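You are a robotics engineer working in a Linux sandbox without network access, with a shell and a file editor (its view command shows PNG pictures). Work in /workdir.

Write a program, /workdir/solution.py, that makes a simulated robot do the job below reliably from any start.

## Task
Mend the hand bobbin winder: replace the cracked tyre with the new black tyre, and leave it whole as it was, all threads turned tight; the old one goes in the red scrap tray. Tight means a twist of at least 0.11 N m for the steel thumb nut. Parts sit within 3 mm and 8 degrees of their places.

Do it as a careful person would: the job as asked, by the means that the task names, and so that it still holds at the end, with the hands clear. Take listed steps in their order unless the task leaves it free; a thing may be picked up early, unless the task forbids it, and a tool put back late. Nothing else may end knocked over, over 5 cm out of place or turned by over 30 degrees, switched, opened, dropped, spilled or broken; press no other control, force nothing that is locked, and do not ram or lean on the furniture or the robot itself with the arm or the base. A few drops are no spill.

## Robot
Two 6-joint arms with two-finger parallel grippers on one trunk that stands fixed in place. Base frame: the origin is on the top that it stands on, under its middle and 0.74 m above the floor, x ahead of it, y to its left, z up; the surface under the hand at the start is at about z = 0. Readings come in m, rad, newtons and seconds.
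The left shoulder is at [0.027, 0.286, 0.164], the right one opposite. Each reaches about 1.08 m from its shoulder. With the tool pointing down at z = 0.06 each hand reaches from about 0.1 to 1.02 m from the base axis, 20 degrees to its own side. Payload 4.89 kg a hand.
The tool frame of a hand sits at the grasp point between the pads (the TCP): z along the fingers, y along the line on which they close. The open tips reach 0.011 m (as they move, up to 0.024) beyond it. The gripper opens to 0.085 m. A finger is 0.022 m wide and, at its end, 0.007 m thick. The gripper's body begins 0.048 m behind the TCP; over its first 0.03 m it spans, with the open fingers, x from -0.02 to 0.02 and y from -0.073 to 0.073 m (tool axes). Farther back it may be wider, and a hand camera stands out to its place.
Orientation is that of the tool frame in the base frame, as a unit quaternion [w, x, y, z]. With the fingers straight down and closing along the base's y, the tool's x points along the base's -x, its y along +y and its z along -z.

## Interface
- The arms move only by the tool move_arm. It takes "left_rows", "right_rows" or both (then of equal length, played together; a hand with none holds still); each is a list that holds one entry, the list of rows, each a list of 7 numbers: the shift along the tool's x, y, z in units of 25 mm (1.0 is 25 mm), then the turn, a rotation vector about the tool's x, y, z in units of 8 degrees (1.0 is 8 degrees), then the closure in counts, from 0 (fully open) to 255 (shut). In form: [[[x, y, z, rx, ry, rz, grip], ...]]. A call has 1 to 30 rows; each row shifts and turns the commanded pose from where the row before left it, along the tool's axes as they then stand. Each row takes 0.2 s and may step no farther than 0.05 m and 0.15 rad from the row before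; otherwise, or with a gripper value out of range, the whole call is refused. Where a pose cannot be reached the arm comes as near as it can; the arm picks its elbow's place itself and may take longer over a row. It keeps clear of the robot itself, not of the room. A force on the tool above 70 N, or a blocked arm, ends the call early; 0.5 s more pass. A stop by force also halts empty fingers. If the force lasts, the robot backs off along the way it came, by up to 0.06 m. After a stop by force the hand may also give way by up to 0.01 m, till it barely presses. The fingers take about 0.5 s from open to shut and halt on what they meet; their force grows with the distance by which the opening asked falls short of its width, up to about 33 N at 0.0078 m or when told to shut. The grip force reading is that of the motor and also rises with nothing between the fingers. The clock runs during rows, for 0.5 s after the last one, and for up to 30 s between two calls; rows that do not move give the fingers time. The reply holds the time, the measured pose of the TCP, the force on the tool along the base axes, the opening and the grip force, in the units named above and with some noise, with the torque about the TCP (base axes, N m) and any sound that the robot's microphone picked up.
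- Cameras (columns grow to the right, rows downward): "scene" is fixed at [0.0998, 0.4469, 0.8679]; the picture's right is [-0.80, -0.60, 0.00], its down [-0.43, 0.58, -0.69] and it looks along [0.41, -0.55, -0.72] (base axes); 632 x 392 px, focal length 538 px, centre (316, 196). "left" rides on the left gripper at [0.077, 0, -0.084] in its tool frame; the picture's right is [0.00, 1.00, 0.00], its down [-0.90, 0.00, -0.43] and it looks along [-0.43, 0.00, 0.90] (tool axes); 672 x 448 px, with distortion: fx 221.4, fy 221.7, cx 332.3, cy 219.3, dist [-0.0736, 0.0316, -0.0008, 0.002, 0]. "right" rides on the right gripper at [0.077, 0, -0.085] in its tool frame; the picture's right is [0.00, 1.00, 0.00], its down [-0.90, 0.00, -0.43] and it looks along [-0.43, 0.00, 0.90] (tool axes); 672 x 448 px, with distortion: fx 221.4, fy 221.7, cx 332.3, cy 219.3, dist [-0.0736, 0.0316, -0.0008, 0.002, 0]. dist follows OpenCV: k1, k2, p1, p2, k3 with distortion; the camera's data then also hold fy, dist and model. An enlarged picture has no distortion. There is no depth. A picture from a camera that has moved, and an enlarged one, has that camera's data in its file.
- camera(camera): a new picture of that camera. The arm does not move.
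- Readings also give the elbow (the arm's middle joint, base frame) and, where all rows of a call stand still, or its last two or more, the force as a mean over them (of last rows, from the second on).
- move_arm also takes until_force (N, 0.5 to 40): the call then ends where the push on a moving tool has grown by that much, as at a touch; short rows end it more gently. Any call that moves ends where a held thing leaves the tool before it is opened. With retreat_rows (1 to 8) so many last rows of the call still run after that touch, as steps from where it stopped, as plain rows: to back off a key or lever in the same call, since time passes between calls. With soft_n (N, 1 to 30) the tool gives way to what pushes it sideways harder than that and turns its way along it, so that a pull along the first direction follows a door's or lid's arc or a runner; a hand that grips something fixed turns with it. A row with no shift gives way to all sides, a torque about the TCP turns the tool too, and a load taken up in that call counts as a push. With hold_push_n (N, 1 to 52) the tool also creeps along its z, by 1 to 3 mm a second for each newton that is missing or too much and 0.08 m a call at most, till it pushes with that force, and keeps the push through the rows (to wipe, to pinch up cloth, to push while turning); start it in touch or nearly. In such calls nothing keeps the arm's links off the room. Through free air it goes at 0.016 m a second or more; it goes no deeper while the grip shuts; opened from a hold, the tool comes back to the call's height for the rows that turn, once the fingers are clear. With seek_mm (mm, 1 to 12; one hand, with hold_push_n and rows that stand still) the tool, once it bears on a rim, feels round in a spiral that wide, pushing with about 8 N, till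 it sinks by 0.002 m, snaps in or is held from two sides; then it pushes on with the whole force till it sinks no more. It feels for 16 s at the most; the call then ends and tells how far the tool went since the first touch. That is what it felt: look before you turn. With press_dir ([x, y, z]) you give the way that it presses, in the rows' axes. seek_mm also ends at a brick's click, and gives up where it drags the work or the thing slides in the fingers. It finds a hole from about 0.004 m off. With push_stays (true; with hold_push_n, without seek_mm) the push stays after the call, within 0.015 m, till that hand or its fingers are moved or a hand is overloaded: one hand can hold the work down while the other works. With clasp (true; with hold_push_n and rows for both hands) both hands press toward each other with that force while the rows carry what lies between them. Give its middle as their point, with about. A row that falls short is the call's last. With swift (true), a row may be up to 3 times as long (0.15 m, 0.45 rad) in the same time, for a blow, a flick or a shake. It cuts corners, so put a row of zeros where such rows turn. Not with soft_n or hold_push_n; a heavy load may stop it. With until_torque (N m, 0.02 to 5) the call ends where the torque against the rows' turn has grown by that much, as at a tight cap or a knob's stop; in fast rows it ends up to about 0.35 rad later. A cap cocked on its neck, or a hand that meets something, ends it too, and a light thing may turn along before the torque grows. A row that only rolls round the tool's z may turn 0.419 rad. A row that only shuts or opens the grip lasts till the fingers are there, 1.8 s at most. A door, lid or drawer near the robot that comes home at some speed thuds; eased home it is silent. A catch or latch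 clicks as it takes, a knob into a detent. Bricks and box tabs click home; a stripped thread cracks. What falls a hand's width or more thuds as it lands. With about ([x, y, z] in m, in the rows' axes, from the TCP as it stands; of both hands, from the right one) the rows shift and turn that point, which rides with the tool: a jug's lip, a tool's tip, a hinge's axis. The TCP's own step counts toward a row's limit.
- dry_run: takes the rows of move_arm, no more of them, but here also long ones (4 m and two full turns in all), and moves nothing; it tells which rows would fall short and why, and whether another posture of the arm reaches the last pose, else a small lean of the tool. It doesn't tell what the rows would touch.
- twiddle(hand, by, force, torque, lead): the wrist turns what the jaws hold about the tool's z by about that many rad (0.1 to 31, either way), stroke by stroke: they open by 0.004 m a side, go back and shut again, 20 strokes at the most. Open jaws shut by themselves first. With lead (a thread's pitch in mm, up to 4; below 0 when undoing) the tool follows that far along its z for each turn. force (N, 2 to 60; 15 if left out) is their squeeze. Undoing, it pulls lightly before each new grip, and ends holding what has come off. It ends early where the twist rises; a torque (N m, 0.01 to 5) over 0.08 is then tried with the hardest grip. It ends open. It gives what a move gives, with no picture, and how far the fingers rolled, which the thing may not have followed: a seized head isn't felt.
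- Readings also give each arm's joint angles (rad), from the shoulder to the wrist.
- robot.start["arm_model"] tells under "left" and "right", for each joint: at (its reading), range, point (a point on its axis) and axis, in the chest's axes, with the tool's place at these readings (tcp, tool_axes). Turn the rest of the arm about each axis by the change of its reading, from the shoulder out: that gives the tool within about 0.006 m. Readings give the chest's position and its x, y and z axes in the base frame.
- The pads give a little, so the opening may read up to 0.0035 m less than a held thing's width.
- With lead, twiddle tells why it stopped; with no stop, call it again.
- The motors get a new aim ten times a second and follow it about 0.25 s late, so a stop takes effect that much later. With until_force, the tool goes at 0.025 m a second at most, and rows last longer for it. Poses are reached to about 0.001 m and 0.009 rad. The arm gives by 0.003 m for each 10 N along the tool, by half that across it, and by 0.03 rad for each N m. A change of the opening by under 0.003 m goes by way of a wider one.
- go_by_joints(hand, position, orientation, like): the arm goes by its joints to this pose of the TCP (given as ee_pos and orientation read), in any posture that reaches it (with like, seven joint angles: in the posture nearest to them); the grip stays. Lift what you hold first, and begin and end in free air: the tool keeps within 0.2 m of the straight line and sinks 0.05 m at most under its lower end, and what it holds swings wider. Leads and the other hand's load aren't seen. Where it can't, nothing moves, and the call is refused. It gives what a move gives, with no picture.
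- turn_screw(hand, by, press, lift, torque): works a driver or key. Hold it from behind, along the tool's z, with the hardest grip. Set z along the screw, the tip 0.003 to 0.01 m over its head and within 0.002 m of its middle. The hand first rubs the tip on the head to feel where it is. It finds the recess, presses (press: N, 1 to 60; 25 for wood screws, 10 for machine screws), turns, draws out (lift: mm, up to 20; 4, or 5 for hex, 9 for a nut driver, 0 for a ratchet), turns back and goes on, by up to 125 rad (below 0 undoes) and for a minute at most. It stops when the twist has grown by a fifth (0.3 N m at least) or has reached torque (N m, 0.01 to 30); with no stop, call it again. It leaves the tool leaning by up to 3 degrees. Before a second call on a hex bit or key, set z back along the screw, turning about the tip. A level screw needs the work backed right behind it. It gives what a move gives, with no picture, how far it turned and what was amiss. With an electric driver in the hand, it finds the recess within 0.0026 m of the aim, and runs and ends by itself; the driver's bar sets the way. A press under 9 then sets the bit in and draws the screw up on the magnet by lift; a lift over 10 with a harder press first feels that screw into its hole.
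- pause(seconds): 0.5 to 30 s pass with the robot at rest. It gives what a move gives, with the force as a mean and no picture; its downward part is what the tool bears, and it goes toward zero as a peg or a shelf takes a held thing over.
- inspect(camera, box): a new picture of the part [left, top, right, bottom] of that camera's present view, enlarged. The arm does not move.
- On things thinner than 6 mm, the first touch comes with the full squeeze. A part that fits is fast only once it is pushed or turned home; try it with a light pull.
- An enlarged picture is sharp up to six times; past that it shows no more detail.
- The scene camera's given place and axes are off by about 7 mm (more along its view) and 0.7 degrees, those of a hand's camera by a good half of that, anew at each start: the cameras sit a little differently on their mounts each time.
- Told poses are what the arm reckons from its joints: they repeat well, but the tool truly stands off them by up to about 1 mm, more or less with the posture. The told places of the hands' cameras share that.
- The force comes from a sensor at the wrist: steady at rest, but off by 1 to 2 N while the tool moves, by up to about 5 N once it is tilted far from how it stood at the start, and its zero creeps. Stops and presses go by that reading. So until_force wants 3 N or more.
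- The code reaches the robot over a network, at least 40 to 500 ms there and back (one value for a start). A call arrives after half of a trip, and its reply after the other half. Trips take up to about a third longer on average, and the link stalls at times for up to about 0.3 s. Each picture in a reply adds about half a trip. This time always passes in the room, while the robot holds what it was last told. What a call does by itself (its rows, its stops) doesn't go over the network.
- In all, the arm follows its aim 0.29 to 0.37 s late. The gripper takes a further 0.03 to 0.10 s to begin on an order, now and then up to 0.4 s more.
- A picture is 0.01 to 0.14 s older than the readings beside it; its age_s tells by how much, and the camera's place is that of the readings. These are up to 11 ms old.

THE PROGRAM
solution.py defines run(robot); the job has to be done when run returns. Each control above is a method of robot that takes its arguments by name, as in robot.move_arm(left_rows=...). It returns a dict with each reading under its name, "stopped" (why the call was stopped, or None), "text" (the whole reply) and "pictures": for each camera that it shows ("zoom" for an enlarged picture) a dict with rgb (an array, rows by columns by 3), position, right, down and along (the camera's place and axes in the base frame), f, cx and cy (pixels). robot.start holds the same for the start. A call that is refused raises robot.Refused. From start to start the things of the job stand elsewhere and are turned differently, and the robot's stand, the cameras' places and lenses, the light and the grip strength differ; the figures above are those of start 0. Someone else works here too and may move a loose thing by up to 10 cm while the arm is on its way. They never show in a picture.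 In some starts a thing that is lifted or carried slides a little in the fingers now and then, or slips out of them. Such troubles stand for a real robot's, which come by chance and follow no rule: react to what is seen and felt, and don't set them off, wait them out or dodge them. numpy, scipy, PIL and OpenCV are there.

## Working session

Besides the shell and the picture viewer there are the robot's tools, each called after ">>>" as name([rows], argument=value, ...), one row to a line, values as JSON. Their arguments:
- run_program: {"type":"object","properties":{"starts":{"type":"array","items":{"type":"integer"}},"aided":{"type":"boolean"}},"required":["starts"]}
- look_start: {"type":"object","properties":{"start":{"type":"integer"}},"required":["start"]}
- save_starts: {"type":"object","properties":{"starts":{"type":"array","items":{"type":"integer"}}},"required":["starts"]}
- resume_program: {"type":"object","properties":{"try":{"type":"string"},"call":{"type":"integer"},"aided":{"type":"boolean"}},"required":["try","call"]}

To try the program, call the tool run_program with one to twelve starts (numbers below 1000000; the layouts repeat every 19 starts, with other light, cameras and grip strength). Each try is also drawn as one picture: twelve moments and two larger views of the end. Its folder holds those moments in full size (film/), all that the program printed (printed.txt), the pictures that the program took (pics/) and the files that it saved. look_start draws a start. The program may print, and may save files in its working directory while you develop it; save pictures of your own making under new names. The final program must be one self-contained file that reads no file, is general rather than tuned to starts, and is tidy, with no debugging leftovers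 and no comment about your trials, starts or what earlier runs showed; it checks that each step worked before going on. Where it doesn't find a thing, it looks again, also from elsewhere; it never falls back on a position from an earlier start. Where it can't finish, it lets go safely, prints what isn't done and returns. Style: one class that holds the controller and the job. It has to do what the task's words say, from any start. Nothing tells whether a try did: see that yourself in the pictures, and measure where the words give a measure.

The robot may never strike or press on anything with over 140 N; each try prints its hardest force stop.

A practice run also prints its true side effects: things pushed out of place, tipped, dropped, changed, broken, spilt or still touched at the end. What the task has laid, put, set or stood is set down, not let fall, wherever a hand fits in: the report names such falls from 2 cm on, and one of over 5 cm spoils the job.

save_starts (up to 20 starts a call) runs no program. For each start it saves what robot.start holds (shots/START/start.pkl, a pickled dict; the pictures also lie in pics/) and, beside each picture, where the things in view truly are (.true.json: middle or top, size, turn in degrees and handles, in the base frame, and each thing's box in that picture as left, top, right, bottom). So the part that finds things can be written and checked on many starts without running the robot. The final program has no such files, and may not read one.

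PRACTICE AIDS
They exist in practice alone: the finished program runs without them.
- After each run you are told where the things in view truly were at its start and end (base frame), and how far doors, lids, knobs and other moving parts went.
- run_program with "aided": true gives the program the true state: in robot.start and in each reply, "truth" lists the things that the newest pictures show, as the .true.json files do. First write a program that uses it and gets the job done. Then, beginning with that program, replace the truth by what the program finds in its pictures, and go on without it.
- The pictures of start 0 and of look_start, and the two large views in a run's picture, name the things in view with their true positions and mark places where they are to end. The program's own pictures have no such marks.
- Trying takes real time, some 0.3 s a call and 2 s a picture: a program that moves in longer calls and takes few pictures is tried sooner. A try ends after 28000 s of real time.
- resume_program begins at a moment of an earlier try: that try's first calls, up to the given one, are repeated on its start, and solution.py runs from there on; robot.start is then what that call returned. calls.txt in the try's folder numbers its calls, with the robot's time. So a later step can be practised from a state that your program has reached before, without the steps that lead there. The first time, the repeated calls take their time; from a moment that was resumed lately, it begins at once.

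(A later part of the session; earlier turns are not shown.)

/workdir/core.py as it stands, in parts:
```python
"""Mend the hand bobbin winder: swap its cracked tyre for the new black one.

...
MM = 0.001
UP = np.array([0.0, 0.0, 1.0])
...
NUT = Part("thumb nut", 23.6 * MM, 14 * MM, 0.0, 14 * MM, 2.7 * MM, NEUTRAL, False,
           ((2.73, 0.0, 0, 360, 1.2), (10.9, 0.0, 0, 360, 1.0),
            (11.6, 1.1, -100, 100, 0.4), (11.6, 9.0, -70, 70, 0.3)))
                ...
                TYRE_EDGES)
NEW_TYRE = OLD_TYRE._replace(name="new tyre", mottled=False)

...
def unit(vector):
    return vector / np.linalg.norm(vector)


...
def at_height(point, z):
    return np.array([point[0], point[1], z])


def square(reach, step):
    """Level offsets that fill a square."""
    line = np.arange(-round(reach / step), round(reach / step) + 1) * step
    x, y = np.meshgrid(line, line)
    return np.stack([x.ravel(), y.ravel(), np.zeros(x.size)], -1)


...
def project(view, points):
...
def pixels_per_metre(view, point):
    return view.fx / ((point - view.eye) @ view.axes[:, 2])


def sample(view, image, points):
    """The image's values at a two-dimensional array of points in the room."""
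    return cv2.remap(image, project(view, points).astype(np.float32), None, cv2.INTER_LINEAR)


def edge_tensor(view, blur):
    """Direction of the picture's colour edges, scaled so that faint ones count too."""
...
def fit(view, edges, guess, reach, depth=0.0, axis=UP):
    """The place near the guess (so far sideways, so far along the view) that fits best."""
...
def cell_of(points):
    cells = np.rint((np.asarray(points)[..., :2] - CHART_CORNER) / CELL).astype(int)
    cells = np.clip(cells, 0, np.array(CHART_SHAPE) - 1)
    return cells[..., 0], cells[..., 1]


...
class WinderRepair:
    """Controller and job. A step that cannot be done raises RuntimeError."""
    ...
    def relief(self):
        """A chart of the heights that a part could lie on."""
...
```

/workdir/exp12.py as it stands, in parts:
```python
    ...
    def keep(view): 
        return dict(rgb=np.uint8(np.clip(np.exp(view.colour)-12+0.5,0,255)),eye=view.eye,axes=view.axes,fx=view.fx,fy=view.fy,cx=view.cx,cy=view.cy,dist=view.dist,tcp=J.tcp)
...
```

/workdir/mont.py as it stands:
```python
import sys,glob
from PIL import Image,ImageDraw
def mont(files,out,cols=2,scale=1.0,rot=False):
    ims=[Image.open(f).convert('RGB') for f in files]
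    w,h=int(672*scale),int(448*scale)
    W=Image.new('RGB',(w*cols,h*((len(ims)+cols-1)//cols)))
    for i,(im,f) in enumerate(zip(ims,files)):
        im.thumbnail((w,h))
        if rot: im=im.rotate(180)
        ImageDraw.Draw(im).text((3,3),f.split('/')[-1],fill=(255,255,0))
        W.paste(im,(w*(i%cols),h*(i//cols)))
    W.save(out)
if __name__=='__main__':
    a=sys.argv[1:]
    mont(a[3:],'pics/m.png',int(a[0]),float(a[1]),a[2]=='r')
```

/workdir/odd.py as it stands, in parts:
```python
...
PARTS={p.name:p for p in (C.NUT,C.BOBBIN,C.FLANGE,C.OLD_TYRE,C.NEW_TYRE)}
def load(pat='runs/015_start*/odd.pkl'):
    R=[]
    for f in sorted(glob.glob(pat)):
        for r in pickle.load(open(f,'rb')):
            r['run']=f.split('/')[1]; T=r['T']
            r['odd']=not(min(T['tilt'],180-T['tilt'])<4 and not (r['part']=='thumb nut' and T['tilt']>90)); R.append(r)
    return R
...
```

View /workdir/pics/m.png

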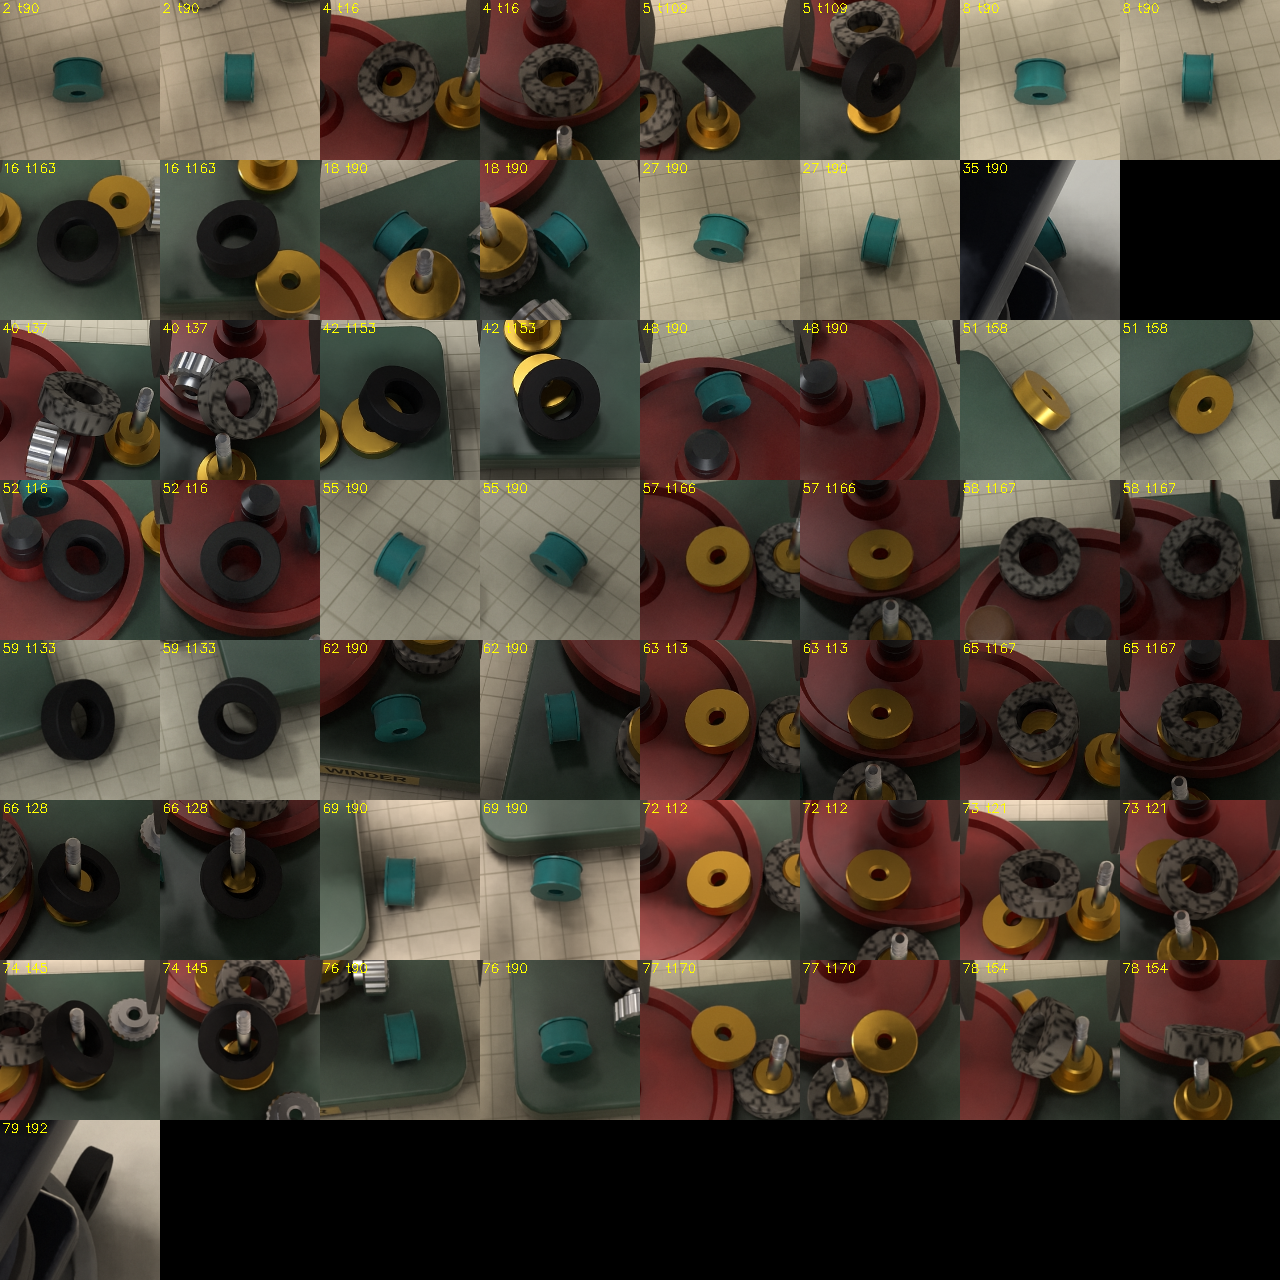

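```bash
cd /workdir; cat > gp.py <<'E'
import numpy as np,cv2,time
import core as C
from core import *
def outline(edges, axis, to_eye):
    front = unit(to_eye - axis * (to_eye @ axis))
    side = np.cross(axis, front)
    points, tangents, weights = [], [], []
    for radius, depth, first, last, weight in edges:
        count = max(int((last - first) / 7.5), 6)
        share = (np.arange(count)[:, None] + 0.5) / count
        angle = np.radians(first + share * (last - first))
        depths = np.interp(share, (0, 1), np.broadcast_to(depth, 2))
        points.append((radius * (np.cos(angle) * front + np.sin(angle) * side) - depths * axis) * MM)
        tangents.append(np.gradient(points[-1], axis=0))
        weights.append(np.full(count, weight / count))
    tangents = np.vstack(tangents)
    return np.vstack(points), tangents / np.linalg.norm(tangents, axis=1)[:, None], np.concatenate(weights)
def support(view, edges, tops, blur=0.2 * MM, axis=UP):
    tops = np.atleast_2d(tops)
    middle = tops.mean(0)
    points, tangents, weights = outline(edges, axis, view.eye - middle)
    run = project(view, middle + points + tangents * 0.1 * MM) - project(view, middle + points)
    length = np.linalg.norm(run, axis=1)
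    u, v = np.float32(run / length[:, None]).T
    tensor = sample(view, edge_tensor(view, blur * pixels_per_metre(view, middle)), tops[:, None] + points)
    across = tensor[..., 0] * (v * v) - tensor[..., 1] * (2 * u * v) + tensor[..., 2] * (u * u)
    along = tensor[..., 0] + tensor[..., 2] - across
    weights = weights * length
    return (np.sqrt(np.maximum(across, 0)) - np.sqrt(np.maximum(along, 0))) @ (weights / weights.sum())
def walls(radius, top, bottom, weight=0.2):
    return tuple((radius, (top, bottom), angle, angle, weight) for angle in (-88, 88))
NUT_UNDER=((2.9,0,0,360,0.7),(6.5,0,0,360,0.8),(6.5,4,-80,80,0.3),(11.6,4.3,0,360,1.0),(11.6,13.5,-75,75,0.4))+walls(11.7,4.5,13.5)+walls(6.5,0,4,0.08)
SH={'thumb nut':(((2.73,0,0,360,0.7),(11.4,0.3,0,360,1.0),(11.6,9.7,-75,75,0.4))+walls(11.7,0.5,9.5),NUT_UNDER),
 'bobbin':(((10.1,0,0,360,1.0),(3.4,0,0,360,0.5),(10.15,11.5,-75,75,0.5))+walls(9.5,1,10.5),)*2,
 'flange':(((12.7,0.3,0,360,1.0),(4.1,0,0,360,0.7),(13,7.6,-75,75,0.5))+walls(13,0.5,7.5),)*2,
 'new tyre':(((16,0.8,90,270,0.6),(15.6,0.4,-90,90,0.3),(16,9.2,-75,75,0.6),(8.3,0.5,0,360,0.6))+walls(16,1,9),)*2}
SH['cracked tyre']=SH['new tyre']
def pose_support(views,part,middles,axis,blur):
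    total=0
    for view in views:
        up=axis@(view.eye-np.atleast_2d(middles).mean(0))>0
        face=axis if up else -axis
        total=total+support(view,SH[part.name][0 if up else 1],middles+face*part.height/2,blur,face)
    return total/len(views)
def directions(count):
    k=np.arange(count)+0.5; z=1-2*k/count; a=k*np.pi*(3-5**0.5)
    return np.stack([np.sqrt(1-z*z)*np.cos(a),np.sqrt(1-z*z)*np.sin(a),z],-1)
CUBE=np.stack(np.meshgrid(*[(-1,0,1)]*3),-1).reshape(-1,3)
def polish(views,part,middle,axis,stages):
    for step,blur in stages:
        for _ in range(4):
            a=unit(np.cross(axis,(0.3,0.5,0.1))); b=np.cross(axis,a); best=None
            for turn in (0*a,a,-a,b,-b):
                ax=unit(axis+turn*step/(7*MM)); ms=middle+CUBE*step
                s=pose_support(views,part,ms,ax,blur)
                if best is None or s.max()>best[0]: best=(s.max(),ms[s.argmax()],ax)
            same=np.allclose(best[1],middle) and np.allclose(best[2],axis)
            score,middle,axis=best
            if same: break
    return score,middle,axis
def fit_pose(views,part,guess,reach,known):
    axes=directions(200)
    if part!=NUT: axes=axes[axes[:,2]>0]
    found=[]
    for view in views[:2]:
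      for axis in axes:
        ms=guess+square(reach,1.5*MM)
        s=pose_support([view],part,ms,axis,0.8*MM)
        for _ in range(2):
            m=ms[s.argmax()]; s[np.linalg.norm(ms-m,axis=1)<8*MM]=-1
            ray=unit(view.eye-m); line=m+np.arange(-30,31,1.5)[:,None]*MM*ray
            t=pose_support(views,part,line,axis,0.8*MM); m=line[t.argmax()]
            if all(np.linalg.norm(m-k)>9*MM for k in known): found.append((t.max(),m,axis))
    found.sort(key=lambda f:-f[0])
    found=[polish(views,part,m,a,((MM,0.6*MM),(0.5*MM,0.4*MM))) for _,m,a in found[:12]]
    found=[f for f in found if all(np.linalg.norm(f[1]-k)>7*MM for k in known)]
    s,m,a=max(found,key=lambda f:f[0])
    return polish(views,part,m,a,((0.3*MM,0.25*MM),))
E
cat > t12.py <<'E'
import sys,time
from odd import *
import gp
from multiprocessing import Pool
cv2.setNumThreads(1)
R=load()
def one(i):
    r=R[i]; part=PARTS[r['part']]; vs=[view(d) for d in r['views']]
    if len(vs)<2: return None
    rng=np.random.default_rng(i); c=np.array(r['T']['centre'])
    guess=c+rng.uniform(-1,1,3)*(0.015,0.015,0.012)
    known=[np.array(t['centre']) for t in r['all'] if any(k in t['name'] for k in ('nut','tyre','flange','teal')) and t['name']!=r['T']['name']]
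    t0=time.time(); s,m,a=gp.fit_pose(vs,part,guess,0.03,known)
    tilt=np.degrees(np.arccos(a[2])); T=r['T']['tilt']
    if part!=C.NUT: tilt=min(tilt,180-tilt); T=min(T,180-T)
    return i,r['part'],len(vs),s,(m-c)*1000,tilt,T,time.time()-t0,m,a
if __name__=='__main__':
    idx=[i for i,r in enumerate(R) if r['odd'] or i%4==0]
    out=[o for o in Pool(2).map(one,idx,1) if o]
    pickle.dump(out,open('t12.pkl','wb'))
    for i,n,k,s,e,tilt,T,dt,m,a in sorted(out,key=lambda o:o[1]):
        bad=np.linalg.norm(e)>2.5 or abs(tilt-T)>10
        print(f"{i:2d} {n:12s} {k} s={s:.2f} err={np.round(e,1)} tilt {tilt:.0f}/{T} {dt:.0f}s", 'BAD' if bad else '')
E
OMP_NUM_THREADS=1 OPENBLAS_NUM_THREADS=1 timeout 570 python3 t12.py
```

```text
 2 bobbin       3 s=0.50 err=[-0.4  0.9  1. ] tilt 90/90 4s 
 8 bobbin       3 s=0.50 err=[-1.3  0.7  1.1] tilt 90/90 3s 
18 bobbin       3 s=0.45 err=[ 0.  -0.4  0.9] tilt 90/90 4s 
27 bobbin       3 s=0.50 err=[ 0.1 -0.6  1.1] tilt 90/90 4s 
48 bobbin       3 s=0.53 err=[ 0.6 -1.1  0.8] tilt 89/90 4s 
55 bobbin       3 s=0.55 err=[-0.4  0.5  0.9] tilt 90/90 3s 
62 bobbin       3 s=0.47 err=[0.1 1.  0.8] tilt 89/90 4s 
69 bobbin       3 s=0.48 err=[-1.3  0.2  0.9] tilt 90/90 3s 
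76 bobbin       3 s=0.54 err=[ 1.5 -0.6  0.3] tilt 90/90 4s 
 4 cracked tyre 3 s=0.40 err=[-0.5  0.5  0.2] tilt 14/16 4s 
40 cracked tyre 3 s=0.40 err=[-1.   0.2  0.3] tilt 37/37 4s 
58 cracked tyre 3 s=0.42 err=[0.4 0.6 0.9] tilt 11/13 3s 
64 cracked tyre 3 s=0.43 err=[-0.3  0.8  0.4] tilt 1/0 3s 
65 cracked tyre 3 s=0.39 err=[ 0.   0.8 -0.4] tilt 11/13 4s 
73 cracked tyre 3 s=0.43 err=[-1.2  0.4  0.6] tilt 22/21 4s 
78 cracked tyre 3 s=0.33 err=[ 1.5 -0.6 -0.2] tilt 53/54 4s 
12 flange       3 s=0.54 err=[-0.3  0.2  0.8] tilt 1/0 3s 
20 flange       3 s=0.51 err=[-0.1 -1.2  0.8] tilt 1/0 4s 
28 flange       3 s=0.61 err=[-0.1 -1.1  0.8] tilt 2/0 4s 
36 flange       3 s=0.56 err=[-0.2  0.   0.3] tilt 3/0 4s 
51 flange       3 s=0.51 err=[ 0.3 -0.8 -0.5] tilt 58/58 4s 
56 flange       3 s=0.62 err=[-0.3  0.2  0.8] tilt 1/0 4s 
57 flange       3 s=0.60 err=[0.2 0.2 1. ] tilt 13/14 4s 
63 flange       3 s=0.55 err=[-0.3  0.9  0.4] tilt 13/13 3s 
72 flange       3 s=0.52 err=[-1.   0.4  0.3] tilt 11/12 3s 
77 flange       3 s=0.50 err=[ 1.7 -1.3 -0.1] tilt 8/10 4s 
 5 new tyre     3 s=0.44 err=[-0.1  0.9  0.4] tilt 70/71 4s 
16 new tyre     3 s=0.44 err=[-0.9  0.9  0.8] tilt 15/17 4s 
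42 new tyre     3 s=0.48 err=[-1.   0.4  0. ] tilt 25/27 4s 
52 new tyre     3 s=0.52 err=[-0.4 -1.   0.1] tilt 15/16 4s 
59 new tyre     3 s=0.60 err=[-0.2  0.4  0.9] tilt 46/47 3s 
66 new tyre     3 s=0.42 err=[-0.1  0.7  0.5] tilt 27/28 3s 
74 new tyre     3 s=0.46 err=[-0.6  0.6  0.5] tilt 44/45 4s 
 0 thumb nut    3 s=0.44 err=[-0.5  0.6  0.5] tilt 5/0 8s 
 1 thumb nut    3 s=0.27 err=[-1.4  0.3 -1.6] tilt 10/180 8s BAD
 6 thumb nut    3 s=0.35 err=[-0.4 -0.  -0. ] tilt 36/42 8s 
17 thumb nut    3 s=0.31 err=[-0.7  1.6  2.7] tilt 107/90 8s BAD
24 thumb nut    3 s=0.44 err=[-1.1 -0.8  0.8] tilt 4/0 8s 
25 thumb nut    3 s=0.42 err=[-0.6 -1.3  0.4] tilt 39/41 8s 
32 thumb nut    3 s=0.37 err=[-0.8  0.1  0.3] tilt 43/39 8s 
44 thumb nut    3 s=0.27 err=[-1.2 -1.  -2.2] tilt 9/180 8s BAD
54 thumb nut    3 s=0.33 err=[ 0.5 -0.1  0.9] tilt 93/90 8s 
60 thumb nut    3 s=0.41 err=[-0.2  0.2  0.8] tilt 5/0 7s 
61 thumb nut    3 s=0.32 err=[ 1.3  1.5 -0.6] tilt 10/180 7s BAD
68 thumb nut    3 s=0.35 err=[ 0.2 -0.3 -1.1] tilt 11/180 8s BAD
75 thumb nut    3 s=0.44 err=[ 1.  -0.8  1.6] tilt 88/90 8s 
```

```bash
cd /workdir; cat > t13.py <<'E'
from odd import *
import gp
R=load()
for ids,sign in (((1,44,61,68),'under'),((0,24,60),'top')):
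    acc={}
    for i in ids:
        r=R[i]; vs=[view(d) for d in r['views']]; c=np.array(r['T']['centre'])+(0,0,0.0077)
        # centre by the bore
        best=max(((sum(gp.support(v,((2.8,0,0,360,1),(11.5,4.3 if sign=='under' else 0.3,0,360,1)),c+d,0.3e-3)[0] for v in vs),tuple(d)) for d in gp.CUBE[13:14]*0.+np.array([(x,y,z) for x in np.arange(-1.5,1.6,.5) for y in np.arange(-1.5,1.6,.5) for z in (-0.7,0,0.7)])*1e-3))
        c=c+best[1]
        for arc in ((0,360),(-75,75),(105,255)):
          for rad in np.arange(2.25,12.6,0.25):
            for dep in np.arange(0,14.5,0.5):
                if arc==(0,360) and dep>6: continue
                acc.setdefault((arc,rad,dep),[]).append(np.mean([gp.support(v,((rad,dep,*arc,1),),c,0.3e-3)[0] for v in vs]))
    for arc in ((0,360),(-75,75),(105,255)):
        L=sorted(((np.mean(v),k[1],k[2]) for k,v in acc.items() if k[0]==arc),reverse=True); keep=[]
        for s,rad,dep in L:
            if all(abs(rad-a)>0.9 or abs(dep-b)>1.6 for _,a,b in keep): keep.append((round(float(s),2),float(rad),float(dep)))
            if len(keep)>6: break
        print(sign,arc,keep)
E
timeout 550 python3 t13.py
```

```text
under (0, 360) [(0.52, 3.0, 0.5), (0.36, 11.75, 4.5), (0.31, 11.0, 2.5), (0.3, 2.75, 2.5), (0.27, 3.75, 2.5), (0.24, 4.0, 0.0), (0.24, 5.0, 5.0)]
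under (-75, 75) [(0.5, 3.0, 1.0), (0.42, 2.25, 3.0), (0.38, 7.0, 0.0), (0.36, 11.75, 4.5), (0.35, 6.25, 2.0), (0.34, 12.25, 14.0), (0.34, 11.0, 7.0)]
under (105, 255) [(0.58, 3.0, 0.5), (0.47, 3.75, 2.5), (0.39, 11.5, 4.0), (0.36, 10.5, 2.0), (0.34, 12.25, 6.0), (0.34, 9.75, 0.0), (0.33, 4.5, 4.5)]
top (0, 360) [(0.77, 2.75, 0.0), (0.45, 12.0, 1.0), (0.36, 11.0, 0.0), (0.28, 11.25, 3.0), (0.25, 3.5, 2.0), (0.23, 2.25, 2.0), (0.23, 12.5, 3.0)]
top (-75, 75) [(0.74, 2.75, 0.0), (0.48, 12.0, 0.5), (0.47, 2.25, 2.0), (0.44, 11.5, 2.5), (0.41, 10.75, 0.0), (0.39, 10.5, 4.5), (0.38, 9.75, 6.5)]
top (105, 255) [(0.8, 2.75, 0.0), (0.57, 3.5, 2.0), (0.45, 12.5, 2.5), (0.45, 11.5, 0.5), (0.37, 4.5, 3.5), (0.26, 5.25, 5.5), (0.2, 6.25, 7.0)]
```

```bash
cd /workdir; python3 - <<'E'
s=open('gp.py').read()
a=s.index('NUT_UNDER='); b=s.index(" 'bobbin'")
s=s[:a]+'''NUT_UNDER=((3.0,-3.5,0,360,0.7),(7,-4,0,360,0.5),(7,0,-80,80,0.3),(11.8,0.5,0,360,0.8),(12,9.5,-75,75,0.4))+walls(12,0.5,9.5)+walls(7,-4,0,0.08)
SH={'thumb nut':(((2.75,0,0,360,0.7),(11,0,0,360,0.3),(12,0.8,0,360,0.7),(12,9.5,-75,75,0.4))+walls(12,0.5,9.5),NUT_UNDER),
'''+s[b:]
s=s.replace("middles+face*part.height/2","middles+face*(5*MM if part==NUT else part.height/2)")
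s=s.replace('''    return polish(views,part,m,a,((0.3*MM,0.25*MM),))''','''    res=[polish(views,part,m,sg*a,((0.5*MM,0.4*MM),(0.3*MM,0.25*MM))) for sg in ((1,-1) if part==NUT else (1,))]
    if part==NUT: print([round(r[0],2) for r in res])
    return max(res,key=lambda f:f[0])''')
open('gp.py','w').write(s)
s=open('t12.py').read()
s=s.replace("idx=[i for i,r in enumerate(R) if r['odd'] or i%4==0]","idx=[i for i,r in enumerate(R) if 'nut' in r['part']]")
s=s.replace("    tilt=np.degrees","    if part==C.NUT: m=m-0.002*a\n    tilt=np.degrees")
open('t12.py','w').write(s)
E
OMP_NUM_THREADS=1 OPENBLAS_NUM_THREADS=1 timeout 570 python3 t12.py
```

```text
[np.float64(0.31), np.float64(0.24)]
[np.float64(0.32), np.float64(0.19)]
[np.float64(0.5), np.float64(0.25)]
[np.float64(0.5), np.float64(0.24)]
[np.float64(0.47), np.float64(0.18)]
[np.float64(0.47), np.float64(0.23)]
[np.float64(0.51), np.float64(0.23)]
[np.float64(0.47), np.float64(0.22)]
[np.float64(0.47), np.float64(0.22)]
[np.float64(0.4), np.float64(0.35)]
[np.float64(0.48), np.float64(0.23)]
[np.float64(0.43), np.float64(0.18)]
[np.float64(0.47), np.float64(0.23)]
[np.float64(0.48), np.float64(0.23)]
[np.float64(0.43), np.float64(0.18)]
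[np.float64(0.31), np.float64(0.24)]
[np.float64(0.32), np.float64(0.21)]
[np.float64(0.39), np.float64(0.3)]
[np.float64(0.35), np.float64(0.42)]
 0 thumb nut    3 s=0.48 err=[-0.7  1.2  0.5] tilt 4/0 8s 
 1 thumb nut    3 s=0.31 err=[ 0.4  0.8 -0.7] tilt 175/180 8s 
 6 thumb nut    3 s=0.43 err=[-0.3  0.2  0.3] tilt 41/42 8s 
17 thumb nut    3 s=0.32 err=[ 0.1 -0.8  1.4] tilt 91/90 8s 
21 thumb nut    3 s=0.47 err=[-0.2 -0.3  0.3] tilt 2/0 8s 
22 thumb nut    3 s=0.50 err=[-0.  -0.7  0.5] tilt 1/0 8s 
23 thumb nut    3 s=0.48 err=[-1.  -0.6  0.3] tilt 2/0 8s 
24 thumb nut    3 s=0.50 err=[-1.2 -0.3  0.8] tilt 2/0 8s 
25 thumb nut    3 s=0.47 err=[-0.9 -1.2  0.5] tilt 40/41 8s 
32 thumb nut    3 s=0.43 err=[-0.7  0.4  0. ] tilt 39/39 8s 
43 thumb nut    3 s=0.47 err=[ 0.1 -0.6  0.1] tilt 1/0 7s 
44 thumb nut    3 s=0.31 err=[ 0.4 -1.6 -1.4] tilt 176/180 8s 
53 thumb nut    3 s=0.51 err=[-0.2 -0.1  0.4] tilt 1/0 8s 
54 thumb nut    3 s=0.32 err=[ 0.  -0.2  1.5] tilt 89/90 9s 
60 thumb nut    3 s=0.47 err=[-0.1  0.8  0.2] tilt 2/0 8s 
61 thumb nut    3 s=0.39 err=[ 0.2  1.  -0.6] tilt 177/180 9s 
67 thumb nut    3 s=0.47 err=[-1.4  0.4  0.6] tilt 2/0 8s 
68 thumb nut    3 s=0.42 err=[-1.1 -0.2 -0.3] tilt 177/180 9s 
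75 thumb nut    3 s=0.40 err=[ 1.1 -0.1  0.3] tilt 92/90 8s 
```

```bash
cd /workdir; sed -i '/if part==NUT: print/d' gp.py; cat > t14.py <<'E'
from odd import *
import gp
from multiprocessing import Pool
cv2.setNumThreads(1)
R=load()
def fp(i):
    r=R[i]; vs=[view(d) for d in r['views']]
    if len(vs)<2: return None
    c=np.array(r['T']['centre']); out=[]
    known=[np.array(t['centre']) for t in r['all'] if any(k in t['name'] for k in ('nut','tyre','flange','teal'))]
    part=(C.NUT,C.BOBBIN,C.FLANGE,C.NEW_TYRE)[(i//2)%4]
    s,m,a=gp.fit_pose(vs,part,c+(0,0,0.005),0.035,known)
    return part.name,round(float(s),2),np.round((m-r['state']['spindle'])*1000).tolist(),int(np.degrees(np.arccos(a[2])))
if __name__=='__main__':
    out=[o for o in Pool(2).map(fp,range(0,80,2),1) if o]
    for n in ('thumb nut','bobbin','flange','new tyre'):
        print(n,sorted([o[1:] for o in out if o[0]==n],reverse=True)[:5])
    res={}
    for i,r in enumerate(R):
        part=PARTS[r['part']]; c=np.array(r['T']['centre']); st=r['state']
        J=C.WinderRepair.__new__(C.WinderRepair); vars(J).update(st); J.places={}
        rel=J.relief(); sc=[]
        for d in r['views']:
            v=view(d); found=[]
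            for level in np.unique(rel[C.cell_of(c+C.square(0.02,0.005))]):
                top,score=C.fit(v,part.edges,C.at_height(c,level+part.height),0.02)
                if np.abs(rel[C.cell_of(top+C.square(0.004,0.004))]-level).min()<0.001: found.append(score)
            sc.append(round(float(max(found,default=0)),2))
        res.setdefault((r['part'],r['odd']),[]).append((r['T']['tilt'],sc) if r['odd'] else sc)
    for k in sorted(res): print(k,res[k])
E
OMP_NUM_THREADS=1 OPENBLAS_NUM_THREADS=1 timeout 570 python3 t14.py
```

```text
thumb nut [(0.28, [0.0, -1.0, -45.0], 25), (0.27, [-0.0, 0.0, -46.0], 26), (0.24, [1.0, 66.0, -34.0], 170), (0.23, [0.0, 67.0, -35.0], 10), (0.21, [1.0, 67.0, -37.0], 170)]
bobbin [(0.3, [-26.0, 31.0, -51.0], 73), (0.28, [22.0, 27.0, -55.0], 65), (0.26, [-1.0, 66.0, -27.0], 14), (0.25, [17.0, -51.0, -49.0], 78), (0.25, [1.0, -2.0, -42.0], 23)]
flange [(0.29, [1.0, 66.0, -41.0], 1), (0.25, [24.0, 27.0, -35.0], 81), (0.24, [1.0, 66.0, -40.0], 1), (0.24, [-5.0, -33.0, -43.0], 88), (0.23, [27.0, -54.0, -49.0], 78)]
new tyre [(0.25, [-40.0, -38.0, -56.0], 14), (0.23, [11.0, 124.0, -46.0], 75), (0.23, [-8.0, -55.0, -44.0], 78), (0.21, [-15.0, -32.0, -50.0], 74), (0.2, [-17.0, -52.0, -49.0], 78)]
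('bobbin', False) [[0.56, 0.64, 0.57], [0.21, 0.2, 0.24], [0.63, 0.71, 0.59], [0.65, 0.74, 0.61], [0.19, 0.21, 0.22], [0.57, 0.61, 0.58], [0.58, 0.63, 0.58]]
('bobbin', True) [(90, [0.12, 0.13, 0.14]), (90, [0.14, 0.15, 0.15]), (90, [0.18, 0.16, 0.13]), (90, [0.15, 0.14, 0.14]), (90, [0.14]), (90, [0.18, 0.1, 0.14]), (90, [0.12, 0.14, 0.12]), (90, [0.14, 0.11, 0.12]), (90, [0.13, 0.15, 0.11]), (90, [0.11, 0.19, 0.11])]
('cracked tyre', False) [[0.32, 0.23, 0.3], [0.5, 0.43, 0.48]]
('cracked tyre', True) [(16, [0.26, 0.27, 0.27]), (37, [0.0, 0.19, 0.29]), (167, [0.44, 0.28, 0.34]), (167, [0.21, 0.31, 0.32]), (21, [0.21, 0.2, 0.26]), (54, [0.17, 0.22, 0.21])]
('flange', False) [[0.51, 0.46, 0.44], [0.62, 0.69, 0.62], [0.58, 0.7, 0.62], [0.59, 0.67, 0.62], [0.62, 0.68, 0.59], [0.58, 0.66, 0.65], [0.6, 0.69, 0.58], [0.42, 0.35, 0.42], [0.66, 0.72, 0.62], [0.53, 0.74, 0.64], [0.61, 0.73, 0.66], [0.59, 0.69, 0.67], [0.65, 0.74, 0.67], [0.62, 0.74, 0.64], [0.64, 0.75, 0.68], [0.54, 0.72, 0.6], [0.62, 0.62, 0.59], [0.56, 0.57, 0.59], [0.64, 0.74, 0.6], [0.57, 0.62, 0.59], [0.62, 0.65, 0.59]]
('flange', True) [(58, [0.12, 0.26, 0.24]), (166, [0.41, 0.3, 0.43]), (13, [0.39, 0.34, 0.37]), (12, [0.47, 0.36, 0.35]), (170, [0.43, 0.36, 0.46])]
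('new tyre', False) [[0.56, 0.61, 0.56], [0.62, 0.64, 0.65]]
('new tyre', True) [(109, [0.24, 0.19, 0.17]), (163, [0.38, 0.32, 0.29]), (153, [0.26, 0.4, 0.29]), (16, [0.38, 0.36, 0.41]), (133, [0.3, 0.35, 0.14]), (28, [0.24, 0.21, 0.19]), (45, [0.23, 0.25, 0.2]), (92, [0.15])]
('thumb nut', False) [[0.53, 0.58, 0.55], [0.56, 0.61, 0.59], [0.59, 0.63, 0.57], [0.56, 0.63, 0.59], [0.59, 0.64, 0.55], [0.53, 0.58, 0.57], [0.57, 0.6, 0.52], [0.53, 0.61, 0.56], [0.56, 0.58, 0.55]]
('thumb nut', True) [(180, [0.28, 0.33, 0.32]), (42, [0.19, 0.42, 0.15]), (90, [0.15, 0.18, 0.2]), (41, [0.28, 0.36, 0.21]), (39, [0.26, 0.26, 0.27]), (180, [0.29, 0.3, 0.33]), (90, [0.21, 0.21, 0.19]), (180, [0.41, 0.35, 0.41]), (180, [0.41, 0.41, 0.37]), (90, [0.19, 0.2, 0.19])]
```

```bash
cd /workdir; python3 - <<'E'
import glob,json,pickle
for n in (4,8,11,0):
    for f in glob.glob(f'shots/{n}/**/*.true.json',recursive=True):
        T=json.load(open(f)); T=T if isinstance(T,list) else T['things']
        for t in T:
            if 'leaflet' in t['name']: print(n,f.split('/')[-1],t.get('centre') or t.get('middle'))
for n in (4,8,11):
    R=pickle.load(open(f'runs/015_start{n}/odd.pkl','rb'))
    print(n,[[t['centre'] for t in r['all'] if 'leaflet' in t['name']] for r in R][:3])
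E
ls runs/015_start8 runs/015_start8/pics | head -30; python3 mont.py 4 0.5 n runs/015_start8/film/0[0-3]*.png runs/015_start11/film/0[0-3]*.png
```

```text
4 000_scene.true.json [0.594, -0.052, 0.133]
4 000_right.true.json [0.594, -0.052, 0.133]
4 000_left.true.json [0.594, -0.052, 0.133]
8 000_scene.true.json [0.599, -0.036, 0.133]
8 000_right.true.json [0.599, -0.036, 0.133]
8 000_left.true.json [0.599, -0.036, 0.133]
11 000_scene.true.json [0.646, -0.037, 0.133]
11 000_right.true.json [0.646, -0.037, 0.133]
11 000_left.true.json [0.646, -0.037, 0.133]
0 000_scene.true.json [0.641, 0.0, 0.133]
0 000_right.true.json [0.641, 0.0, 0.133]
0 000_left.true.json [0.641, 0.0, 0.133]
4 [[[0.594, -0.052, 0.133]], [[0.594, -0.052, 0.133]], [[0.594, -0.052, 0.133]]]
8 [[[0.599, -0.036, 0.133]], [[0.599, -0.036, 0.133]], [[0.599, -0.036, 0.133]]]
11 [[[0.646, -0.037, 0.133]], [[0.646, -0.037, 0.133]], [[0.646, -0.037, 0.133]]]
runs/015_start8:
calls.txt
film
film.png
log.txt
odd.pkl
pics
printed.txt
solution.py

runs/015_start8/pics:
000_left.json
000_left.png
000_right.json
000_right.png
000_scene.json
000_scene.png
007_right.json
007_right.png
008_zoom.json
008_zoom.png
012_zoom.json
012_zoom.png
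015_zoom.json
015_zoom.png
018_zoom.json
018_zoom.png
021_zoom.json
021_zoom.png
030_right.json
```

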